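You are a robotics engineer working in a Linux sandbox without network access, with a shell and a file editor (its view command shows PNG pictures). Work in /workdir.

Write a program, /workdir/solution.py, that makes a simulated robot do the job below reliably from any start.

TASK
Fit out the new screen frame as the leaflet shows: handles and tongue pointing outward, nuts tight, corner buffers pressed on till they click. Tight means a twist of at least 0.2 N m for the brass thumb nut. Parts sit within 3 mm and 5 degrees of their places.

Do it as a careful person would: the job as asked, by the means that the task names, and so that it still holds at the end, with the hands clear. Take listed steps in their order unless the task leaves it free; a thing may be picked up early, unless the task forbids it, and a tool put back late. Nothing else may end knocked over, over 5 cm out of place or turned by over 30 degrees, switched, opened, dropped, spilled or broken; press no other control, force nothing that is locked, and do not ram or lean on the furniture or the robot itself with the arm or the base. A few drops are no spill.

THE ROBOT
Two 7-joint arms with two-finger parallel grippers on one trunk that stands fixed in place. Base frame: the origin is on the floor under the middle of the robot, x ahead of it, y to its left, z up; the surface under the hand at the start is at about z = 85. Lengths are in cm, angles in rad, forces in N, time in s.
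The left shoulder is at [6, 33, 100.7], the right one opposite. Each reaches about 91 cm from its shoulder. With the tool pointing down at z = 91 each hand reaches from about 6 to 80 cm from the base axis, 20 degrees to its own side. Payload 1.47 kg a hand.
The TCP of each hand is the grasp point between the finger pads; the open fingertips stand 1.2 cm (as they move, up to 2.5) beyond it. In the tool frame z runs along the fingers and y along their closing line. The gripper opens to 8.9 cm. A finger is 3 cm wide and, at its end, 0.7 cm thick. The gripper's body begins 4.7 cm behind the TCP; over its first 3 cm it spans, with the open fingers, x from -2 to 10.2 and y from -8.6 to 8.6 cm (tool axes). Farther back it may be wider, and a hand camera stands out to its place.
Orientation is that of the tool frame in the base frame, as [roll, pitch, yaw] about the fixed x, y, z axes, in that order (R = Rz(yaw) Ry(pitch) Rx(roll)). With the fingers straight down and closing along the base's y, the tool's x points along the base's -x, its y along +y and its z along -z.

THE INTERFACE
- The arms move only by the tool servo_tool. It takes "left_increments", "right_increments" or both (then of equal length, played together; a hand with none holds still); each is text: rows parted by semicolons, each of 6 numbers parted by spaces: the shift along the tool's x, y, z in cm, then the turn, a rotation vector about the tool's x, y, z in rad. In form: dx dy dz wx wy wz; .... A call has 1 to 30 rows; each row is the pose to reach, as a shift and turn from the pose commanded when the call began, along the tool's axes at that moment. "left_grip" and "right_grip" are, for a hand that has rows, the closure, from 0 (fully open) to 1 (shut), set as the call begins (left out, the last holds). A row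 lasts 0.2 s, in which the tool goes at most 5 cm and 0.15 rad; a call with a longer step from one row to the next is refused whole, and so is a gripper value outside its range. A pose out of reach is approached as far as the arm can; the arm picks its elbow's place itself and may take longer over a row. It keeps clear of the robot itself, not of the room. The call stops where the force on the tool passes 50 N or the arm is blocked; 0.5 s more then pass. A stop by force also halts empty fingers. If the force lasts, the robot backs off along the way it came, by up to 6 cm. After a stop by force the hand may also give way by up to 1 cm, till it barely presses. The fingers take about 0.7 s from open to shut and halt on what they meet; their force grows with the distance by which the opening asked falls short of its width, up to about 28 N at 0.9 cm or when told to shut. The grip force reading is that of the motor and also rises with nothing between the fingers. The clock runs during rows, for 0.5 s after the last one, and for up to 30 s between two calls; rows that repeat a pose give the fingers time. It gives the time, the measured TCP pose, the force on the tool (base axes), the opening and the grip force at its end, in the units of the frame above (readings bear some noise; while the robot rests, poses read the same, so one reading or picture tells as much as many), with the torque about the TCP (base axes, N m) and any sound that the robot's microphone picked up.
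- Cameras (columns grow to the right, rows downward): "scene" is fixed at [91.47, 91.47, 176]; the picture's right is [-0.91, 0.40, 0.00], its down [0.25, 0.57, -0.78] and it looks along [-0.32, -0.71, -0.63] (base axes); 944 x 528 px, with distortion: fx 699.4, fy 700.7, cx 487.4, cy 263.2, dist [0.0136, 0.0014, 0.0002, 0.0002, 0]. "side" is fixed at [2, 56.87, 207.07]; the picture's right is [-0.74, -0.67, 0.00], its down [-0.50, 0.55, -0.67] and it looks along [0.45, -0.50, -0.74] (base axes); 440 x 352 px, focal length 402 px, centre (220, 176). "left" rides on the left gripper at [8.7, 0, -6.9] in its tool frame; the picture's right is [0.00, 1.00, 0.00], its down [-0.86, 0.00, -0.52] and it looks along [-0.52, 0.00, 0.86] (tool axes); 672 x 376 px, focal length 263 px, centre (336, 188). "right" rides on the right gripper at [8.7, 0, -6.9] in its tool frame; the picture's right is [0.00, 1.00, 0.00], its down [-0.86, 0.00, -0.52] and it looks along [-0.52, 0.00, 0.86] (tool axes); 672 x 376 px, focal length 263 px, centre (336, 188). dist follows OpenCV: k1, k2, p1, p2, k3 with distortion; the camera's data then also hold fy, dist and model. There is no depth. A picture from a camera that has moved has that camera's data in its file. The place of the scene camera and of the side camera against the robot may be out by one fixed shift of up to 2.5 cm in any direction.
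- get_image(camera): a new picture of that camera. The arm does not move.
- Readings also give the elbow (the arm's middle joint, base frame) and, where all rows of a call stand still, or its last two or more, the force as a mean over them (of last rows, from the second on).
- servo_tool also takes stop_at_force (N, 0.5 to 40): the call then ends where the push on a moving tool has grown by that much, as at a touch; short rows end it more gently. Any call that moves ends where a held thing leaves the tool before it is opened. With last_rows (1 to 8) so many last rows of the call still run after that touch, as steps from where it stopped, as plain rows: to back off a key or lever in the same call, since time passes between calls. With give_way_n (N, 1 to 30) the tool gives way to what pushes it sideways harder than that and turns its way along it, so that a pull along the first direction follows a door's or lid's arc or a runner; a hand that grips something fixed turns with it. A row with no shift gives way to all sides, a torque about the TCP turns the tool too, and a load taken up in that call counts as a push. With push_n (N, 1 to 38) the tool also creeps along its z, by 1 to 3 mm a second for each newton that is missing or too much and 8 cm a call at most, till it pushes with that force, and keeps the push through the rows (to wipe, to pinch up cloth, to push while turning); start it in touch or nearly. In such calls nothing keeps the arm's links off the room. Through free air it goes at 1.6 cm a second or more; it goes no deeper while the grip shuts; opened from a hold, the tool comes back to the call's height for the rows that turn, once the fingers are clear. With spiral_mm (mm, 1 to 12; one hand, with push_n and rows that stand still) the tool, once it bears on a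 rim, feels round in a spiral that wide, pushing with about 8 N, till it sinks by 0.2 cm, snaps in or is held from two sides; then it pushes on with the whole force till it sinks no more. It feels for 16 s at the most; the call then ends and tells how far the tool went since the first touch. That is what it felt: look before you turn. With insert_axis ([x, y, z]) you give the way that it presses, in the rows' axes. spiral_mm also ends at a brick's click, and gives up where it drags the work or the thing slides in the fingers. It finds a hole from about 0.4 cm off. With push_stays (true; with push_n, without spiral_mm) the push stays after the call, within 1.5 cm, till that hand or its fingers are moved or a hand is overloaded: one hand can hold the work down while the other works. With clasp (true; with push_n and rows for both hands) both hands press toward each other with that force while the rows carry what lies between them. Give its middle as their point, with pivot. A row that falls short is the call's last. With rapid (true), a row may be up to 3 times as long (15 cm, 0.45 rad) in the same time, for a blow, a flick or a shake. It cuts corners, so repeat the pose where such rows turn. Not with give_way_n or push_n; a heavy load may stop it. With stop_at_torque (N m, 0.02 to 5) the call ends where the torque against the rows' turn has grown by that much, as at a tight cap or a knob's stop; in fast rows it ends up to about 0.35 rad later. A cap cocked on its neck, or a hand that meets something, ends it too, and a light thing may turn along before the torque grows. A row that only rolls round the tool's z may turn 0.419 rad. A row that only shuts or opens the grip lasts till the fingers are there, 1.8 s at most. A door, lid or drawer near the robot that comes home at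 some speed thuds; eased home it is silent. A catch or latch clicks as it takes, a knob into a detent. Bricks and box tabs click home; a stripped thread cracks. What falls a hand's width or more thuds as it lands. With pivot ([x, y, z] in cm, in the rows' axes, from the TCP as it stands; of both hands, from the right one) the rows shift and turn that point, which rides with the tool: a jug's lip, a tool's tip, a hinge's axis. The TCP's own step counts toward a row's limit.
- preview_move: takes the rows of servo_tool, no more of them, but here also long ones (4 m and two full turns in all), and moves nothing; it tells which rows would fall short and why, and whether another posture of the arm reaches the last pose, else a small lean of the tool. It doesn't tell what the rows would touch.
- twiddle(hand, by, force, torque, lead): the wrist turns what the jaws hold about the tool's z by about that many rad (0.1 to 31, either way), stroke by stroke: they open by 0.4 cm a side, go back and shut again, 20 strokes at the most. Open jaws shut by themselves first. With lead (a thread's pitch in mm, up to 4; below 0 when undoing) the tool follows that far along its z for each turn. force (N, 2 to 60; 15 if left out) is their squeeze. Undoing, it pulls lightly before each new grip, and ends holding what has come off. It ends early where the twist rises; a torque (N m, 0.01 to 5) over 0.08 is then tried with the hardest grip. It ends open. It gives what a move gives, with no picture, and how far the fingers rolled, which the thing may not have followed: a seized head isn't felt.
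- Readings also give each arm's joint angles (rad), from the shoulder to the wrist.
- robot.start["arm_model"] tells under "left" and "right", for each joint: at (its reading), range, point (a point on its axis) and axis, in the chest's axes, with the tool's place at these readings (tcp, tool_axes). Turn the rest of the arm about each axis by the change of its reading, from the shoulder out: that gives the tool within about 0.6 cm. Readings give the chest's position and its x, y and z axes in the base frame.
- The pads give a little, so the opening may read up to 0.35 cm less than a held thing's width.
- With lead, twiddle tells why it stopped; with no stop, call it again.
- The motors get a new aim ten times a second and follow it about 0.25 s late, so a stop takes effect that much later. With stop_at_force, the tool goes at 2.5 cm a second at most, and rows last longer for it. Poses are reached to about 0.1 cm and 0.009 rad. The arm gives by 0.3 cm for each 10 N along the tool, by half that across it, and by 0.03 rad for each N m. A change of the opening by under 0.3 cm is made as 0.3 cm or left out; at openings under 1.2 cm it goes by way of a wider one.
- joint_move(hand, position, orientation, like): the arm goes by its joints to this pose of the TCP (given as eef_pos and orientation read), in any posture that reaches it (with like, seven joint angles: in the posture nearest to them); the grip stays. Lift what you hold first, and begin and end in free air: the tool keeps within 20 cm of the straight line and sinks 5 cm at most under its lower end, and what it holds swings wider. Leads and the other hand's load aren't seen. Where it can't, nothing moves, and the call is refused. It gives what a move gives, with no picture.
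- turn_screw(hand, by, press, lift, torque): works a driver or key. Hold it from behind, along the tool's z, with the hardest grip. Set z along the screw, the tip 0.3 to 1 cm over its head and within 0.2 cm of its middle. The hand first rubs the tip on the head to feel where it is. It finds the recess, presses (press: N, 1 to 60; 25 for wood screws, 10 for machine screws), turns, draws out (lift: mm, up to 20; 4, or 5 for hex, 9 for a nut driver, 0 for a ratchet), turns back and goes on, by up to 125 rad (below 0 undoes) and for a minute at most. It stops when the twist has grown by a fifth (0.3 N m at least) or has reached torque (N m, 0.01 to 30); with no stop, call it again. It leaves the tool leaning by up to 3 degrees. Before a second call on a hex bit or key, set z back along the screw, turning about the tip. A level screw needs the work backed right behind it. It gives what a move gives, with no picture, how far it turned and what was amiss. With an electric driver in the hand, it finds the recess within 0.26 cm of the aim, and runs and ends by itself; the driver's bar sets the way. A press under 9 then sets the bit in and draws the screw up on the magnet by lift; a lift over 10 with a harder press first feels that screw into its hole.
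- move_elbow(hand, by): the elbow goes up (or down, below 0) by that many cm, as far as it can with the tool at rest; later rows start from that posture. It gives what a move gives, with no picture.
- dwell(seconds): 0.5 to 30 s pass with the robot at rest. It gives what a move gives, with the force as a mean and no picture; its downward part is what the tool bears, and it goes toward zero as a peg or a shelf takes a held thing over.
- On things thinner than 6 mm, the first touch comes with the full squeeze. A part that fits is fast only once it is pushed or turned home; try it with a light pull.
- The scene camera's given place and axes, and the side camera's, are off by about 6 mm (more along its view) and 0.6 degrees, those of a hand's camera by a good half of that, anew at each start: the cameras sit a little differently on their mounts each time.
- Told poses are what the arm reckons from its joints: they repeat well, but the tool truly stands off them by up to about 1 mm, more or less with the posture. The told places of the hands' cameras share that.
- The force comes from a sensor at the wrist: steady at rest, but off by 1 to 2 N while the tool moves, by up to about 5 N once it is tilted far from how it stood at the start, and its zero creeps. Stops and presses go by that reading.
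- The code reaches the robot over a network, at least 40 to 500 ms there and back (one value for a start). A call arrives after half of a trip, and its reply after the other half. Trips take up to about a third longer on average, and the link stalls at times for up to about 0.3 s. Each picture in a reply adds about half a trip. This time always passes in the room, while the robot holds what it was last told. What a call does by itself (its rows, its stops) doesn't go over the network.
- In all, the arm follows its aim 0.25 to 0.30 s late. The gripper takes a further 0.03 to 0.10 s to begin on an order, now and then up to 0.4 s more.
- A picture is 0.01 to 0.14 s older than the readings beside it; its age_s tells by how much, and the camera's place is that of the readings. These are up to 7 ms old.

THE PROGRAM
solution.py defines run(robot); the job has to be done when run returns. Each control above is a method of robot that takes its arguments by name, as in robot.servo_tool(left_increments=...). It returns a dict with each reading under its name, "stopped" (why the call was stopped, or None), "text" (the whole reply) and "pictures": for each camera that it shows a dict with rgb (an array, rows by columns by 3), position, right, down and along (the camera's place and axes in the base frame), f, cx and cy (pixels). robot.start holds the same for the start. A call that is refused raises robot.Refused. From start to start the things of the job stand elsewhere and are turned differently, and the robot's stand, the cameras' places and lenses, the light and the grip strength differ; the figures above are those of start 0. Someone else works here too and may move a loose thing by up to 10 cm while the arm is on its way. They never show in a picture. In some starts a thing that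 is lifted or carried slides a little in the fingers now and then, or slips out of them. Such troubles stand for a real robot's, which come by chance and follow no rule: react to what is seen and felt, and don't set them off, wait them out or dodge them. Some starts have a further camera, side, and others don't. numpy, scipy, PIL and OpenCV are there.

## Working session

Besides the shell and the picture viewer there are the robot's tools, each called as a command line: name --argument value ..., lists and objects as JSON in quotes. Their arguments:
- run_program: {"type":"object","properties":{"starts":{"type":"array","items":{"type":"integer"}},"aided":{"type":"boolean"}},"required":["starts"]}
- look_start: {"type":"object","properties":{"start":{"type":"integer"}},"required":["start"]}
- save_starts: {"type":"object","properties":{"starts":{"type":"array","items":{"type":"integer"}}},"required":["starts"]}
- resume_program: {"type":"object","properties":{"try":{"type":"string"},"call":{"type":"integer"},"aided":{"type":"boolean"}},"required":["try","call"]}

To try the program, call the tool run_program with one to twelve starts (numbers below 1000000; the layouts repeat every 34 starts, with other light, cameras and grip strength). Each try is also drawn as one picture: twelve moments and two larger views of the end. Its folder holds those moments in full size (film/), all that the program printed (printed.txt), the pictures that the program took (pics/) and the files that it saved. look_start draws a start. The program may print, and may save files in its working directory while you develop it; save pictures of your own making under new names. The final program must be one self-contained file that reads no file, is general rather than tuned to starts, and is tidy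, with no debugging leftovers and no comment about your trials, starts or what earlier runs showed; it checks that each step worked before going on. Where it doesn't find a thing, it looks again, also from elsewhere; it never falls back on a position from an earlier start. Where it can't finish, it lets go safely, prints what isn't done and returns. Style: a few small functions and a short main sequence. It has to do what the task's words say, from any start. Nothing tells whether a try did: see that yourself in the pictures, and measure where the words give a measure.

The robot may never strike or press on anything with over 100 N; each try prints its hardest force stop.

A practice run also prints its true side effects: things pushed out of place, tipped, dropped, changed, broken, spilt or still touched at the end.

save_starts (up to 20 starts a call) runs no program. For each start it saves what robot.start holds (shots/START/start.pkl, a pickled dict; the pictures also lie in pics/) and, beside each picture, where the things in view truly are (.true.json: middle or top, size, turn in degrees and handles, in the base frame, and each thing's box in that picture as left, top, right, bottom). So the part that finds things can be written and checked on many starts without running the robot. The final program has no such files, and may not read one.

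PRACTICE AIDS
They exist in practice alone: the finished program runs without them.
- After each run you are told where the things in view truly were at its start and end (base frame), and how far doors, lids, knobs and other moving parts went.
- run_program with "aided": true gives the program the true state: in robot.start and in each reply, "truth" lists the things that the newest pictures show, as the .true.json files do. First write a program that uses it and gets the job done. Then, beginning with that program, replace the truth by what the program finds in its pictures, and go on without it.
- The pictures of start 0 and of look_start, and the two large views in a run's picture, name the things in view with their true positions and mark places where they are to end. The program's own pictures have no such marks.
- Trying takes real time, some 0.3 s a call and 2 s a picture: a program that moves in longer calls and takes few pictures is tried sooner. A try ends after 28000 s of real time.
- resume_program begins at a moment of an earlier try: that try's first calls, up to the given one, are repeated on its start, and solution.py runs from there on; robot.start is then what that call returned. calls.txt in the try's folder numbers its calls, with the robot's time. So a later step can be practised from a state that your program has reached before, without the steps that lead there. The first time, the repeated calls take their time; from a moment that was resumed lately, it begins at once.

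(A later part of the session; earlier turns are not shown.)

View /workdir/tmp/a.png

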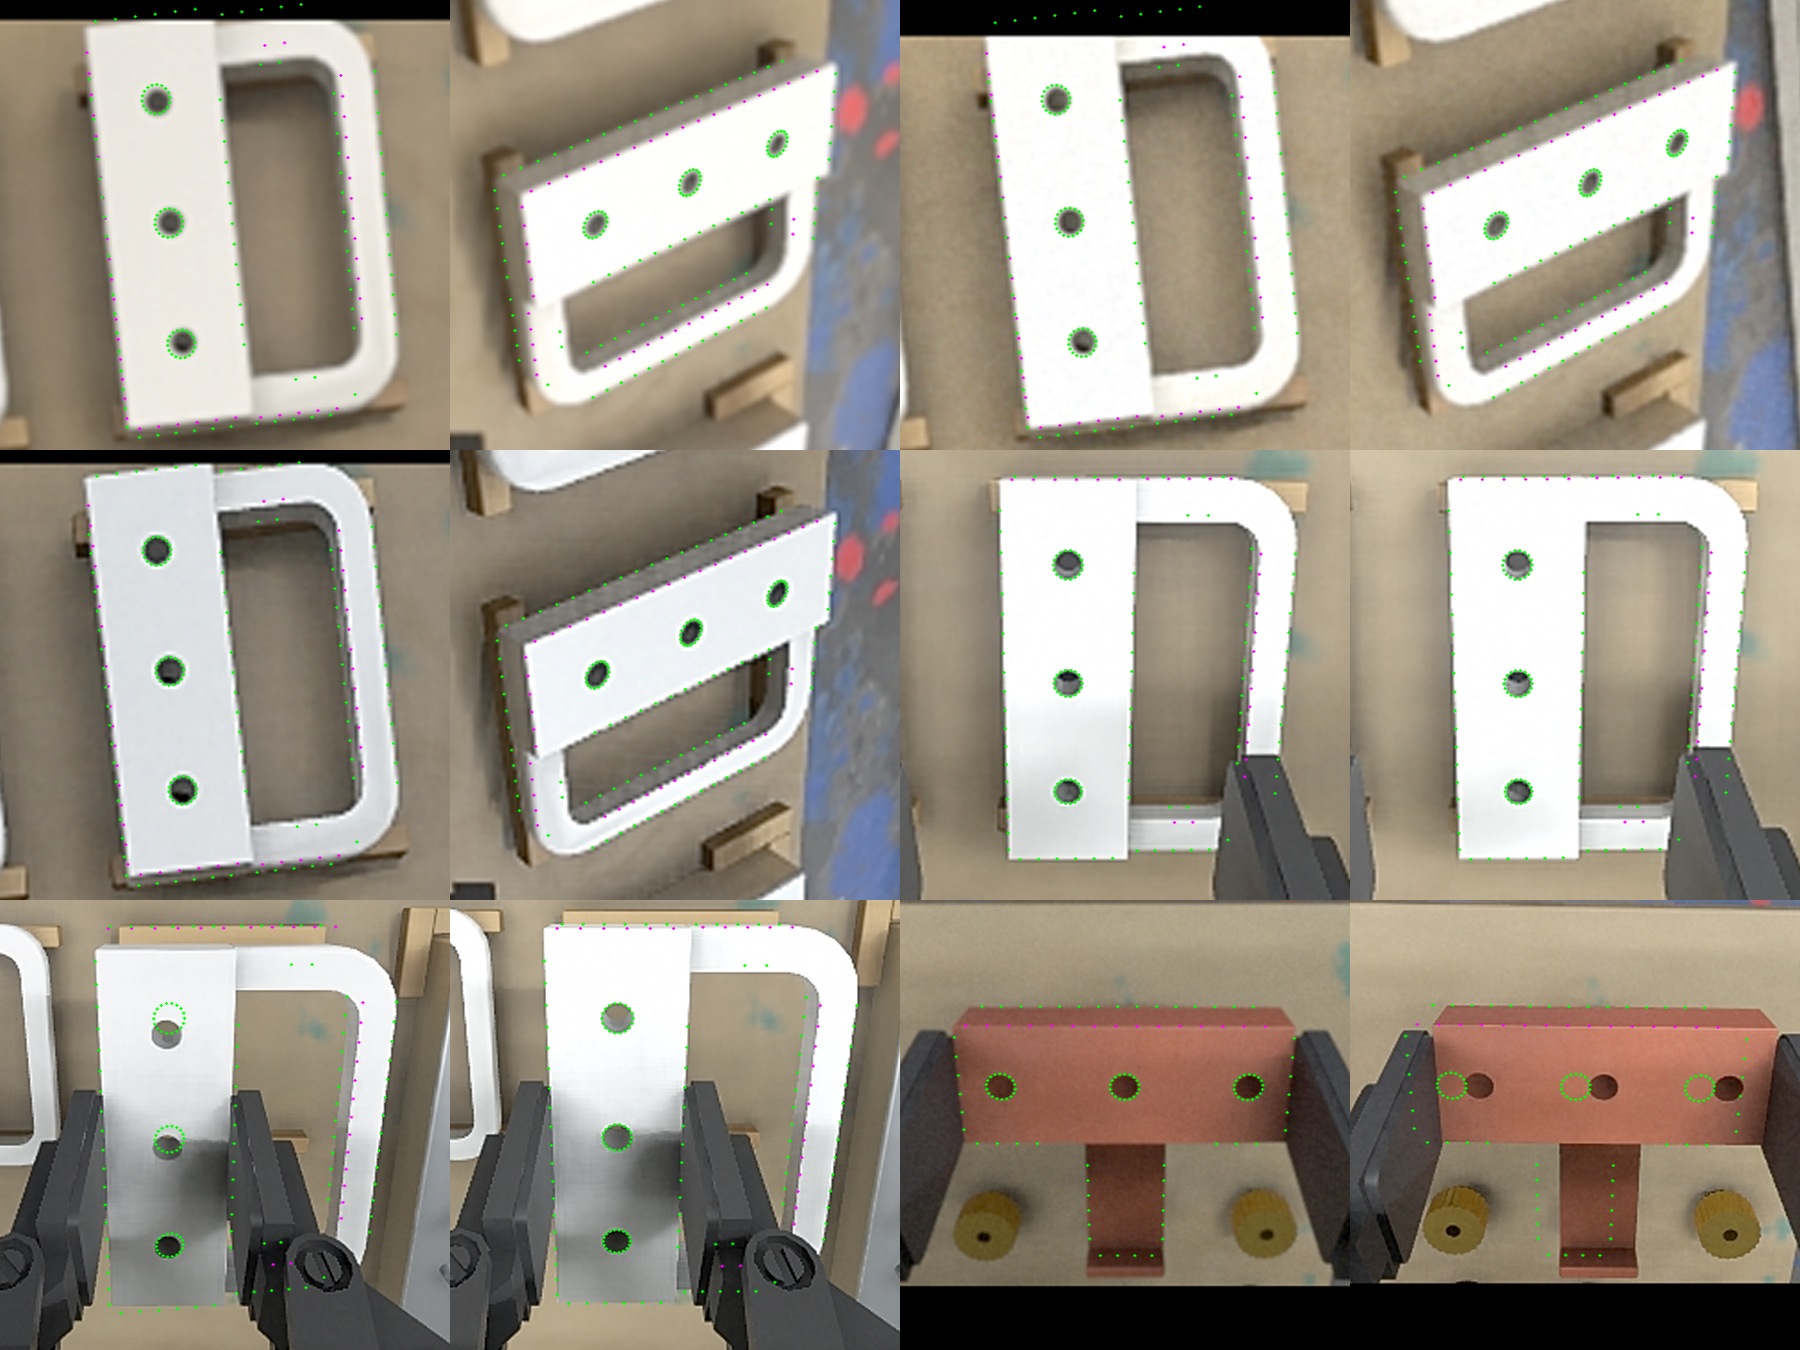

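```bash
cd /workdir; ls -la . src tmp | head -120; cat src/a_geometry.py src/b_things.py src/c_view.py
```

```text
.:
total 48
drwxr-xr-x  8 agent agent  4096 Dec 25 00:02 .
drwxr-xr-x 22 root  root   4096 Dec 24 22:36 ..
drwxr-xr-x  2 agent agent  4096 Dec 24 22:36 pics
drwxr-xr-x 33 agent agent  4096 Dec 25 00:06 runs
drwxr-xr-x 38 agent agent  4096 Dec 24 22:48 shots
-rw-r--r--  1 agent agent 13026 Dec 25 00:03 solution.py
drwxr-xr-x  2 agent agent  4096 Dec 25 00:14 src
drwxr-xr-x  3 agent agent  4096 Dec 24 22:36 start0
drwxr-xr-x  2 agent agent  4096 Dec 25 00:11 tmp

src:
total 40
drwxr-xr-x 2 agent agent 4096 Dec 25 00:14 .
drwxr-xr-x 8 agent agent 4096 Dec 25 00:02 ..
-rw-r--r-- 1 agent agent 1414 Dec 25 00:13 a_geometry.py
-rw-r--r-- 1 agent agent 4084 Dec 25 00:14 b_things.py
-rw-r--r-- 1 agent agent 4706 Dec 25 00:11 c_view.py
-rw-r--r-- 1 agent agent 3909 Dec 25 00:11 d_parts.py
-rw-r--r-- 1 agent agent 1507 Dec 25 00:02 dev.py
-rw-r--r-- 1 agent agent 3797 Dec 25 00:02 e_arm.py
-rw-r--r-- 1 agent agent  771 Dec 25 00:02 x_collect.py

tmp:
total 7396
drwxr-xr-x 2 agent agent    4096 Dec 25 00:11 .
drwxr-xr-x 8 agent agent    4096 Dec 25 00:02 ..
-rw-r--r-- 1 agent agent 2669033 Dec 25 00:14 a.png
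-rw-r--r-- 1 agent agent 3302878 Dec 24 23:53 b.png
-rw-r--r-- 1 agent agent    1740 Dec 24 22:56 ba.pkl
-rw-r--r-- 1 agent agent    1314 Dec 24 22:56 ba.py
-rw-r--r-- 1 agent agent    2469 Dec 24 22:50 base.py
-rw-r--r-- 1 agent agent 1525223 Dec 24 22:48 c.png
-rw-r--r-- 1 agent agent    1075 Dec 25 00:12 data.py
-rw-r--r-- 1 agent agent    1221 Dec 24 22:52 kin.py
-rw-r--r-- 1 agent agent    6832 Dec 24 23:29 lib0.py
-rw-r--r-- 1 agent agent     843 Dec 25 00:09 mont.py
-rw-r--r-- 1 agent agent     909 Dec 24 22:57 ortho.py
-rw-r--r-- 1 agent agent     719 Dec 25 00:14 t.py
-rw-r--r-- 1 agent agent   14113 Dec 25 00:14 vis.py
-rw-r--r-- 1 agent agent    1440 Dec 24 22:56 vis0.py
"""Fit out the screen frame: two handles, the tongue, three thumb nuts and four corner buffers.

Lengths are in cm, angles in rad. A pose is a 4 x 4 matrix. A part's own axes have their origin
under its middle hole, z up and x pointing outward. The frame's origin is the middle of its mesh,
with x toward its label.
"""
from collections import namedtuple
from functools import cached_property
from itertools import product

import cv2
import numpy as np
from numpy.linalg import inv, norm
from scipy.optimize import least_squares
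from scipy.spatial.transform import Rotation


# ---------------------------------------------------------------- poses

def pose(shift=(0, 0, 0), turn=(0, 0, 0)):
    result = np.eye(4)
    result[:3, :3] = cv2.Rodrigues(np.array(turn, float))[0]
    result[:3, 3] = shift
    return result


def flat(x=0, y=0, z=0, yaw=0):
    return pose((x, y, z), (0, 0, yaw))


def vector(T):
    """The shift and the rotation vector of a pose."""
    return np.r_[T[:3, 3], Rotation.from_matrix(T[:3, :3]).as_rotvec()]


def apply(T, points):
    return np.asarray(points, float) @ T[:3, :3].T + T[:3, 3]


def heading(T):
    return np.arctan2(T[1, 0], T[0, 0])


def tilt(T):
    return np.arccos(min(1, abs(T[2, 2])))


def apart(A, B):
    return norm(A[:2, 3] - B[:2, 3])


def wrap(angle):
    return (angle + np.pi) % (2 * np.pi) - np.pi


def lifted(T, dz):
    return flat(z=dz) @ T


# ---------------------------------------------------------------- the things

TABLE_Z = 85
TABLE, BOARD, FRAME_TOP, PLATE_TOP = -1.4, -0.2, 2.2, 3.4  # heights above the mesh
DOTS = np.array([(2.435 * row, (-1) ** row * y, 0)
                 for row in range(-2, 3) for y in (-6.44, -2.6, 1.245, 5.1)])
DOWN = np.diag([1., -1, -1, 1])  # fingers down, camera toward +x
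FINGER = [(0, 0.7), (0.75, 0.8), (1.5, 1), (2.25, 1.25), (3, 1.5), (4.2, 2.4), (6, 3.8)]  # from tip, thickness


def fingertip(opening):
    """How far the fingertips stand beyond the TCP."""
    return np.sqrt(5.5 ** 2 - (opening / 2 - 0.9) ** 2) - 3


def finger(opening, side):
    """Points on one finger, in the tool's axes."""
    return np.array([(x, side * (opening / 2 + y), fingertip(opening) - back) for back, thick in FINGER
                     for y in (0, thick) for x in np.linspace(-1.5, 1.5, 5)])


class Shape:
    """A thing made of upright blocks (x, y, half length, half width, bottom, top); with round, of one cylinder."""

    def __init__(self, name, blocks, holes=(), bore=0, round=False):
        self.name, self.blocks, self.holes, self.bore, self.round = name, np.array(blocks), holes, bore, round
        self.radius, self.bottom, self.height = blocks[0][2] * round, *blocks[0][4:]

    def gap(self, points):
        """How far points in its own axes lie beside or above it; below zero inside."""
        out = abs(points[..., None, :2] - self.blocks[:, :2]) - self.blocks[:, 2:4] + self.radius
        beside = norm(np.maximum(out, 0), axis=-1) + np.minimum(out.max(-1), 0) - self.radius
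        return np.maximum(beside, points[..., 2:] - self.blocks[:, 5]).min(-1)

    @cached_property
    def rims(self):
        """Rows of x, y, bottom, top, outward x and outward y along its walls, and 1 for those of a hole."""
        ring = np.exp(np.arange(36) * np.pi / 18 * 1j)
        rows = [(self.bore * n.real, y + self.bore * n.imag, self.bottom, self.height, -n.real, -n.imag, 1)
                for y in self.holes for n in ring[::2]]
        if self.round:
            return np.array(rows + [(self.radius * n.real, self.radius * n.imag, self.bottom, self.height,
                                     n.real, n.imag, 0) for n in ring])
        for (x, y, long, wide, *heights), side in product(self.blocks, (1, -1)):
            rows += [(x + side * long, y + t, *heights, side, 0, 0) for t in np.arange(0.3 - wide, wide - 0.2, 0.5)]
            rows += [(x + t, y + side * wide, *heights, 0, side, 0) for t in np.arange(0.3 - long, long - 0.2, 0.5)]
        return np.array([r for r in rows if r[6] or self.gap(np.array([r[0] + r[4], r[1] + r[5], -9])) > 0.9])

    def edges(self, eye):
        """The edges that an eye sees: points, directions, and which of them outline the thing or a hole."""
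        found = []
        outward, hole = self.rims[:, 4:] * [1, 1, 0], self.rims[:, 6] > 0
        for top in (1, 0):
            points = self.rims[:, [0, 1, 2 + top]]
            face = (eye[2] > points[:, 2]) == top
            wall = (((eye - points) * outward).sum(1) > 0) & ~hole
            found.append(np.c_[points, np.cross(outward, [0, 0, 1]), face != wall][face | wall])
        if self.round and norm(eye[:2]) > 3 * self.radius:
            angles = np.arctan2(eye[1], eye[0]) + np.arccos(self.radius / norm(eye[:2])) * np.array([1, -1])
            found.append([(self.radius * np.cos(a), self.radius * np.sin(a), z, 0, 0, 1, 1)
                          for a in angles for z in np.arange(self.bottom + 0.4, self.height - 0.3, 0.4)])
        found = np.vstack(found)
        return found[:, :3], found[:, 3:6], found[:, 6] > 0


HANDLE = Shape("handle", [(0, 0, 1.6, 5, 0, 1.2), (5.17, 0, 0.43, 3.6, 0, 0.85), (3, 4.57, 1.4, 0.43, 0, 0.85),
                          (3, -4.57, 1.4, 0.43, 0, 0.85)], (-3, 0, 3), 0.35)
TONGUE = Shape("tongue", [(0, 0, 1.6, 4, 0, 1.2), (3.8, 0, 2.2, 1.05, 0, 0.4)], (-3, 0, 3), 0.35)
NUT = Shape("nut", [(0, 0, 1.34, 1.34, 0.55, 1.58)], (0,), 0.27, round=True)
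BUFFER = Shape("buffer", [(0, 0, 1.18, 1.18, 0, 3.05)], round=True)

# ---------------------------------------------------------------- seeing

class View:
    """A picture of a hand's camera, with the camera's corrected pose."""

    def __init__(self, picture, mount, tool, opening):
        self.told = pose(picture["position"])
        axes = np.transpose([picture["right"], picture["down"], picture["along"]])
        self.told[:3, :3] = Rotation.from_matrix(axes).as_matrix()
        self.camera, self.tool = self.told @ mount, tool
        self.focal, self.centre = picture["f"], np.array([picture["cx"], picture["cy"]]) - 0.5
        self.rgb = cv2.GaussianBlur(np.float32(picture["rgb"]), (0, 0), 0.7)
        self.tone = np.sqrt(self.rgb)
        self.open = np.ones(self.rgb.shape[:2], np.float32)
        for side in (1, -1):
            corners = self.project(apply(tool, finger(opening + 0.1, side)))
            cv2.fillConvexPoly(self.open, cv2.convexHull(np.int32(corners.round())), 0)

    def project(self, points, camera=None):
        local = apply(inv(self.camera if camera is None else camera), points)
        return local[..., :2] / np.maximum(local[..., 2:], 0.1) * self.focal + self.centre

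    def ground(self, pixels, z):
        """Where the rays of these pixels meet the level plane at height z."""
        rays = np.c_[(pixels - self.centre) / self.focal, np.ones(len(pixels))] @ self.camera[:3, :3].T
        return self.camera[:3, 3] + rays * (z - self.camera[2, 3]) / np.minimum(rays[:, 2:], -1e-3)


def sample(image, pixels):
    return cv2.remap(image, np.float32(pixels), None, cv2.INTER_LINEAR)


def dot_pixels(view):
    """Middles of the yellow dots that lie on blue."""
    yellow = view.rgb[..., :2].mean(2) - view.rgb[..., 2]
    ground = cv2.morphologyEx(yellow, cv2.MORPH_OPEN, np.ones((19, 19)))
    rise = yellow - ground
    mask = (rise > np.maximum(0.55 * cv2.dilate(rise, np.ones((9, 9))), 32)) & (ground < -50)
    _, _, boxes, middles = cv2.connectedComponentsWithStats(np.uint8(mask))
    clear = cv2.erode(view.open, np.ones((15, 15)), borderValue=0)
    keep = [8 < area < 400 and area > 0.55 * w * h and max(w, h) < 2.5 * min(w, h) and clear[y + h // 2, x + w // 2]
            for x, y, w, h, area in boxes]
    return middles[np.array(keep, bool)]


def pair_dots(view, frame, within=0.9):
    """The frame's dots that show near where they are expected, and their pixels."""
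    pixels = dot_pixels(view)
    gaps = norm(view.ground(pixels, frame[2, 3])[:, None] - apply(frame, DOTS), axis=2)
    near = gaps.min(1) < within
    return DOTS[gaps.argmin(1)[near]], pixels[near]


def spot_frame(view):
    """The frame's pose from its dot pattern alone, or None where no match stands out."""
    z = TABLE_Z - TABLE
    seen, model = view.ground(dot_pixels(view), z)[:, :2] @ [1, 1j], DOTS[:, :2] @ [1, 1j]
    matches = []
    for a, b, row in product(seen, seen, model.reshape(5, 4)):
        turn = (b - a) / (row[3] - row[0])
        if 0.8 < abs(turn) < 1.25:
            middle = a - turn * row[0]
            matches.append(((abs(middle + turn * model - seen[:, None]).min(0) < 0.5).sum(), middle, turn))
    count, middle, turn = max(matches, key=lambda match: match[0], default=(0, 0, 1))
    if count < max([10] + [n for n, m, t in matches if abs(m - middle) + abs(t - turn) > 1]) + 2:
        return None
    eye = view.camera[:3, 3]
    return flat(*eye + (np.array([middle.real, middle.imag, z]) - eye) / abs(turn), np.angle(turn))


def refit_frame(view, frame):
    """The frame's pose as this picture has it, or None if too few dots show."""
    dots, pixels = pair_dots(view, frame)
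    if len(dots) < 4:
        return None

    def errors(x):
        miss = view.project(apply(frame @ flat(*x), dots)) - pixels
        return np.r_[miss.ravel() / 0.2, x / [0.2, 0.2, 0.05, 0.01]]

    return frame @ flat(*least_squares(errors, np.zeros(4), loss="cauchy").x)


def solve_mount(views, frame):
    """The camera's offset on its mount, and the frame's pose, from several views of the dots."""
    pairs = [pair_dots(view, frame, 1.2) for view in views]
    spread = np.r_[[0.5] * 3, [0.006] * 3, 2, 2, 2, 0.2, ([0.03] * 3 + [0.001] * 3) * len(views)]

    def errors(x):
        misses = [x / spread]
        for view, (dots, pixels), slack in zip(views, pairs, x[10:].reshape(-1, 6)):
            camera = view.told @ pose(x[:3] + slack[:3], x[3:6] + slack[3:])
            misses.append((view.project(apply(frame @ flat(*x[6:10]), dots), camera) - pixels).ravel() / 0.2)
        return np.concatenate(misses)

    x = least_squares(errors, np.zeros(len(spread)), x_scale=spread, loss="soft_l1").x
    return pose(x[:3], x[3:6]), frame @ flat(*x[6:10]), sum(len(dots) >= 8 for dots, _ in pairs)
```

```bash
cd /workdir; cat src/d_parts.py src/e_arm.py src/dev.py src/x_collect.py tmp/data.py tmp/mont.py; ls runs
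```

```text
def likeness(view, shape):
    """How much each pixel has the part's colour, from 0 to 1."""
    red, green, blue = cv2.split(view.rgb + 1)
    high, low = view.rgb.max(2) + 1, view.rgb.min(2) + 1
    tests = {HANDLE: [(low / high - 0.8) / 0.08, (low - 90) / 50],
             TONGUE: [(0.74 - green / red) / 0.07, (blue / green - 0.5) / 0.1],
             NUT: [np.maximum((0.66 - blue / green) / 0.1, (green - 220) / 20), (green / red - 0.58) / 0.07],
             BUFFER: [(100 - high) / 20, (low / high - 0.68) / 0.1]}[shape]
    return np.clip(np.minimum(*tests), 0, 1) * view.open


def colour_peaks(view, shape, level):
    """Poses on the plane z = 0 of level, at which the picture has the part's colour and form."""
    cell = 0.25
    grid = np.stack(np.meshgrid(np.arange(-28, 15, cell), np.arange(-46, 46, cell), [0]), -1)[:, :, 0]
    colour = likeness(view, shape)
    plan = np.min([sample(colour, view.project(apply(lifted(level, z), grid)))
                   for z in [shape.height] + [0.2] * shape.round], 0)
    patch = np.stack(np.meshgrid(*[np.arange(-8, 8.1, cell)] * 2, [0]), -1)[:, :, 0]
    yaws, scores = np.arange(1 if shape.round else 36) * np.pi / 18, []
    for yaw in yaws:
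        gap = shape.gap(apply(flat(z=-9, yaw=-yaw), patch))
        inside, around = gap < 0, (gap > 0.3) & (gap < 1)
        scores.append(cv2.filter2D(plan, -1, inside / inside.sum() - around / around.sum()))
    best = np.max(scores, 0)
    peaks = np.argwhere((best > 0.35) & (best == cv2.dilate(best, np.ones((11, 11)))))
    return [level @ flat(*grid[row, column], yaws[np.argmax(scores, 0)[row, column]]) for row, column in peaks]


def match_edges(view, shape, T, reach):
    """Seek the part's edges within reach of where pose T puts them.

    Gives the edge points, their normals in the picture, the pixels found, how far off these lie (inf where
    no edge shows) and which points are on an outline.
    """
    points, directions, outline = shape.edges(apply(inv(T), view.camera[:3, 3]))
    pixels = view.project(apply(T, points))
    along = view.project(apply(T, points + 0.1 * directions)) - pixels
    normals = along[:, ::-1] * [1, -1] / norm(along, axis=1, keepdims=True).clip(1e-6)
    reach = max(1.5, reach * view.focal / apply(inv(view.camera), T[:3, 3])[2])
    steps = np.arange(-reach - 1, reach + 1.1, 0.25)
    profile = sample(view.tone, pixels[:, None] + steps[:, None] * normals[:, None])
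    slope = norm(profile[:, 6:] - profile[:, :-6], axis=2)
    crest = (slope[:, 1:-1] >= slope[:, 2:]) & (slope[:, 1:-1] > slope[:, :-2]) & (slope[:, 1:-1] > 0.45)
    merit = crest * np.sqrt(slope[:, 1:-1]) * np.exp(-(steps[4:-4] / reach) ** 2)
    offsets = steps[4:-4][merit.argmax(1)]
    shown = sample(view.open, pixels[:, None] + 2 * np.array([[-1], [1]]) * normals[:, None]).min(1) > 0.99
    found = pixels + offsets[:, None] * normals
    return [a[shown] for a in (points, normals, found, np.where(merit.max(1) > 0, abs(offsets), np.inf), outline)]


def fit(view, shape, guess, spread, reach=0.5):
    """Fit a part's edges to the picture near a guess. Gives its pose and the share of its outline that matches."""
    x = np.zeros(6)
    for narrowing in (1, 0.6, 0.4, 0.25, 0.15):
        points, normals, found, off, _ = match_edges(view, shape, guess @ pose(x[:3], x[3:]), reach * narrowing)
        if np.isfinite(off).sum() < 12:
            return guess, 0

        def errors(x):
            miss = ((view.project(apply(guess @ pose(x[:3], x[3:]), points)) - found) * normals).sum(1)
            miss = miss[np.isfinite(off)] / (0.5 + 2 * narrowing)
            return np.r_[np.sign(miss) * np.sqrt(np.log1p(miss ** 2)), x / spread]

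        x = least_squares(errors, x, x_scale=spread, max_nfev=12).x
    T = guess @ pose(x[:3], x[3:])
    *_, off, outline = match_edges(view, shape, T, 0)
    return T, (off[outline] <= 1.1).sum() / max(outline.sum(), 25)


# ---------------------------------------------------------------- moving

class Arm:
    """One arm: its readings, the pose last commanded (aim), its camera's mount and its idea of the frame."""

    def __init__(self, robot, side):
        self.robot, self.side = robot, side
        self.shoulder = np.add(robot.start["arm_model"][side]["point"][0], robot.start["chest position"])
        self.mount, self.frame = np.eye(4), None
        self.read(robot.start)

    def read(self, reply, aim=None):
        self.stopped, self.heard = reply["stopped"], reply.get("heard")
        self.width, self.joints = reply[self.side + "_grip_width"], reply[self.side + "_joint angles"]
        self.force = np.array(reply[self.side + "_wrist_force"])
        turn = Rotation.from_euler("xyz", reply[self.side + "_orientation"]).as_rotvec()
        self.tool = pose(reply[self.side + "_eef_pos"], turn)
        self.aim = self.tool if aim is None or self.stopped else aim

    def servo(self, rows, opening=None, **options):
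        options[self.side + "_increments"] = ";".join(" ".join(f"{v:.4f}" for v in row) for row in rows)
        if opening is not None:
            options[self.side + "_grip"] = float(np.clip(1 - opening / 8.9, 0, 1))
        self.read(self.robot.servo_tool(**options), self.aim @ pose(rows[-1][:3], rows[-1][3:]))

    def grip(self, opening):
        self.servo([np.zeros(6)], opening)

    def bearing(self, T):
        return np.arctan2(T[1, 3] - self.shoulder[1], T[0, 3] - self.shoulder[0])

    def split(self, T):
        """A tool pose as place, lean and the camera's heading, which stays within half a turn of straight outward."""
        axis = np.cross([0, 0, -1], T[:3, 2])
        lean = axis * tilt(T) / max(norm(axis), 1e-9)
        outward = self.bearing(T)
        return np.r_[T[:3, 3], lean, outward + wrap(heading(pose(turn=-lean) @ T) - outward)]

    def stretch(self, T):
        """The distance from shoulder to wrist that a tool pose needs."""
        wrist = T[:3, 3] - 24.7 * T[:3, 2] - self.shoulder
        along = wrist @ T[:3, 2]
        return np.hypot(np.sqrt(wrist @ wrist - along ** 2) - 7.6, along)

    def line(self, A, B, step):
        a, b = self.split(A), self.split(B)
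        count = int(max(norm(b[:3] - a[:3]) / step, (norm(b[3:6] - a[3:6]) + abs(b[6] - a[6])) / 0.14)) + 1
        return [pose(s[:3], s[3:6]) @ flat(yaw=s[6]) @ DOWN for s in np.linspace(a, b, count + 1)[1:]]

    def move(self, *targets, opening=None, step=3.5, **options):
        """Go through the targets along straight lines. False if something stopped the arm."""
        path = [self.aim]
        for target in targets:
            path += self.line(path[-1], target, step)
        for first in range(1, len(path), 21):
            self.servo([vector(inv(self.aim) @ T) for T in path[first:first + 21]], opening, **options)
            if self.stopped:
                return False
        return True

    def park(self):
        out = np.sign(self.shoulder[1])
        T = flat(40, out * 40, TABLE_Z + 26, out * 0.2) @ DOWN
        angles = Rotation.from_matrix(T[:3, :3]).as_euler("xyz")
        self.read(self.robot.joint_move(hand=self.side, position=T[:3, 3].tolist(), orientation=angles.tolist(),
                                        like=[-0.2, 0, 0, 1.6, 0, 1.4, 0]), T)

    def facing(self, point, distance, lean=0.5, roll=0, aside=0):
        """The tool pose that points at a place from this far off."""
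        T = flat(*point)
        T = T @ flat(yaw=self.bearing(T) + aside) @ pose(turn=(0, -lean, 0)) @ flat(yaw=roll - aside)
        return T @ DOWN @ flat(z=-distance)

    def look(self):
        picture = self.robot.get_image(camera=self.side)["pictures"][self.side]
        return View(picture, self.mount, self.tool, self.width)


# ======== development hooks
import pickle, time
np.set_printoptions(precision=3, suppress=True, linewidth=200)
_N=[0]; TAG=['']; TRUTH=[None]; CLOCK=[0]
def _look(self):
    rep=self.robot.get_image(camera=self.side); pic=dict(rep['pictures'][self.side]); _N[0]+=1; TRUTH[0]=rep.get('truth')
    import sys
    name='v%03d_%s_%s'%(_N[0],self.side[0],sys._getframe(1).f_code.co_name)
    pickle.dump(dict(pic=pic,mount=self.mount,tool=self.tool,w=self.width,frame=self.frame,truth=rep.get('truth'),side=self.side,t=CLOCK[0]),open(name+'.pkl','wb'))
    print('   [%s]'%name)
    return View(pic,self.mount,self.tool,self.width)
Arm.look=_look
_read=Arm.read
def read(self,reply,aim=None):
    import sys
    _read(self,reply,aim); CLOCK[0]=reply['time_s']
    f=sys._getframe(1); names=[]
    while f and len(names)<3: names.append(f.f_code.co_name); f=f.f_back
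    e=vector(self.tool@inv(aim))[3:] if aim is not None else np.zeros(3)
    extra={k:v for k,v in reply.items() if not k.startswith(('stopped','left_','right_','chest')) and k not in ('text','pictures','truth','time_s','arm_model') and 'allow' not in k}
    print('  %6.1f %s %-28s p %s e %s r %.3f f %s mz %.2f w %.2f q3 %.1f q7 %.1f %s %s'%(reply['time_s'],self.side[0],'<'.join(names),self.tool[:3,3].round(2),(self.tool[:3,3]-aim[:3,3]).round(2) if aim is not None else '',norm(e),self.force,reply[self.side+'_moment'][2],self.width,self.joints[2],self.joints[6],(self.stopped or '')[:90],str(extra)[:200] if extra else ''))
Arm.read=read
def run(robot):
    arms=[Arm(robot,'left'),Arm(robot,'right')]
    for a in arms: a.park()
    frame=None
    for a in arms:
        if frame is None:
            a.move(a.facing((64,0,85),16),opening=0); frame=spot_frame(a.look()); print('spot',vector(frame))
        views=[]
        for lean,roll,aside,d in ((.55,0,0,12),(.45,2,1,12),(.2,0,0,10),(.45,-2,-1,12)):
            a.move(a.facing(frame[:3,3],d,lean,roll,aside),opening=0); views.append(a.look())
        a.mount,a.frame,n=solve_mount(views,frame)
        s=np.sign(a.shoulder[1])
        print('CAL',a.side,vector(a.mount),vector(a.frame),n)
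        for u,v,d,roll in ((0,25,18,0),(-10,25,18,0),(0,25,14,s*1.5)):
            a.move(a.facing(apply(a.frame,(u,s*v,0)),d,.5,roll)); a.look()
        a.park()
import sys,glob,pickle,numpy as np
def load(f,S):
    d=pickle.load(open(f,'rb'))
    if 'pic' in d:
        v=S.View(d['pic'],d['mount'],d['tool'],d['w']); v.raw=d['pic']['rgb']; v.frame=d['frame']; v.w=d['w']; v.truth=d.get('truth')
    else:
        T=np.eye(4); T[:3,:3]=d['R']; T[:3,3]=d['p']; v=S.View(d,np.eye(4),T,d.get('w',8.9)); v.raw=d['rgb']; v.frame=S.flat(67.5,1,86.35); v.w=d.get('w',8.9); v.truth=d.get('truth')
    v.name='/'.join(f.split('/')[-2:])[:-4]
    return v
import cv2
def overlay(v,S,shape,T,size=3.2,px=300,gamma=0.7,col=(0,255,0)):
    c=v.project(S.apply(T,(1.5*(not shape.round),0,shape.height/2))); r=size*v.focal/S.apply(np.linalg.inv(v.camera),T[:3,3])[2]; k=px/(2*r)
    M=np.array([[k,0,px/2-k*c[0]],[0,k,px/2-k*c[1]]])
    im=cv2.warpAffine(np.uint8(255*(v.raw[:,:,::-1]/255.)**gamma),M,(px,px),flags=cv2.INTER_CUBIC)
    P,_,o=shape.edges(S.apply(np.linalg.inv(T),v.camera[:3,3]))
    for p,oo in zip(v.project(S.apply(T,P)),o): cv2.circle(im,tuple(np.int32((M@[*p,1])*16)),14,col if oo else (255,0,255),-1,cv2.LINE_AA,4)
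    return im
import sys,pickle,cv2,numpy as np
def load(f):
    if f.endswith('.pkl'):
        d=pickle.load(open(f,'rb')); return d.get('pic',d)['rgb'][:,:,::-1]
    return cv2.imread(f)
def sheet(ims,cols,out):
    h=max(i.shape[0] for i in ims);w=max(i.shape[1] for i in ims)
    ims=[np.pad(i,((0,h-i.shape[0]),(0,w-i.shape[1]),(0,0))) for i in ims]
    while len(ims)%cols: ims.append(ims[0]*0)
    cv2.imwrite(out,np.vstack([np.hstack(ims[i:i+cols]) for i in range(0,len(ims),cols)]))
if __name__=='__main__':
    out,cols,sc=sys.argv[1],int(sys.argv[2]),float(sys.argv[3])
    ims=[]
    for f in sys.argv[4:]:
        im=cv2.resize(load(f),None,fx=sc,fy=sc,interpolation=cv2.INTER_CUBIC if sc>1 else cv2.INTER_AREA)
        cv2.putText(im,'/'.join(f.split('/')[-2:])[4:-4],(3,14),0,0.5,(0,255,255),1)
        ims.append(im)
    sheet(ims,cols,out)
002_start1
005_start2
006_start3
007_start3
008_start3
009_start3
010_start3
011_start3
012_start3
013_start3
014_start3
015_start10
015_start11
015_start4
015_start5
015_start6
015_start7
015_start8
015_start9
016_start12
016_start13
016_start14
016_start15
016_start16
016_start17
016_start18
016_start19
016_start20
016_start21
016_start22
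016_start23
```

View /workdir/start0/pics/000_scene.png

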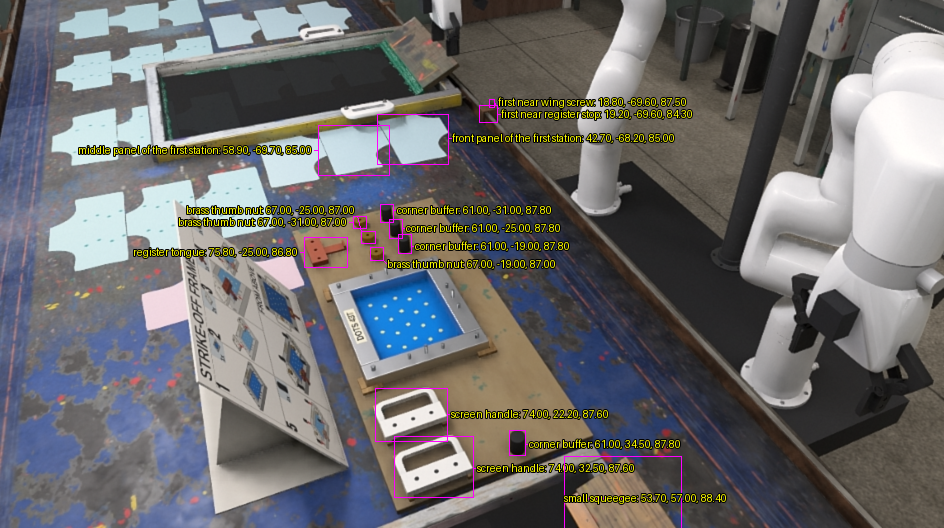

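```bash
cd /workdir; cat tmp/t.py; ls runs/016_start12 runs/015_start4; python3 tmp/mont.py tmp/a.png 2 1 runs/016_start12/v00{1,2,6,7,8}*.pkl runs/016_start12/v01{3,4,5}*.pkl
```

```text
import sys,time; sys.path[:0]=['/workdir/tmp']
import vis as S; from vis import *; from data import *; from mont import sheet
np.set_printoptions(precision=2,suppress=True,linewidth=200)
ims=[]
for f,sh,t in [(f'016_start{s}/v{k}_l_run',HANDLE,(74,24.2,87,-np.pi/2)) for s in (12,13,14) for k in ('006','008')]+[(f'015_start{s}/lhandle0',HANDLE,(74,24.2,87,-np.pi/2)) for s in (4,5)]+[(f'015_start{s}/lhandle1',HANDLE,(74,24.2,93.5,-np.pi/2)) for s in (4,5)]+[(f'015_start{s}/rtongue1',TONGUE,(78,-25,92.7,np.pi)) for s in (4,5)]:
    v=load(f'runs/{f}.pkl',S)
    T,q=fit(v,sh,flat(*t),np.array([1,1,.6,.05,.05,.1])); print(f,vector(inv(flat(*t))@T),q)
    ims.append(overlay(v,S,sh,T,6,450))
sheet(ims,4,'tmp/a.png')
runs/015_start4:
calls.txt
film
film.png
lbuffer0.pkl
lbuffer1.pkl
lbuffer3.pkl
lhandle0.pkl
lhandle1.pkl
lhandle3.pkl
pics
printed.txt
rbuffer0.pkl
rbuffer1.pkl
rbuffer3.pkl
rnut0.pkl
rnut1.pkl
rnut3.pkl
rtongue0.pkl
rtongue1.pkl
rtongue3.pkl
solution.py

runs/016_start12:
calls.txt
film
film.png
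pics
printed.txt
solution.py
v001_l_run.pkl
v002_l_run.pkl
v003_l_run.pkl
v004_l_run.pkl
v005_l_run.pkl
v006_l_run.pkl
v007_l_run.pkl
v008_l_run.pkl
v009_r_run.pkl
v010_r_run.pkl
v011_r_run.pkl
v012_r_run.pkl
v013_r_run.pkl
v014_r_run.pkl
v015_r_run.pkl
```

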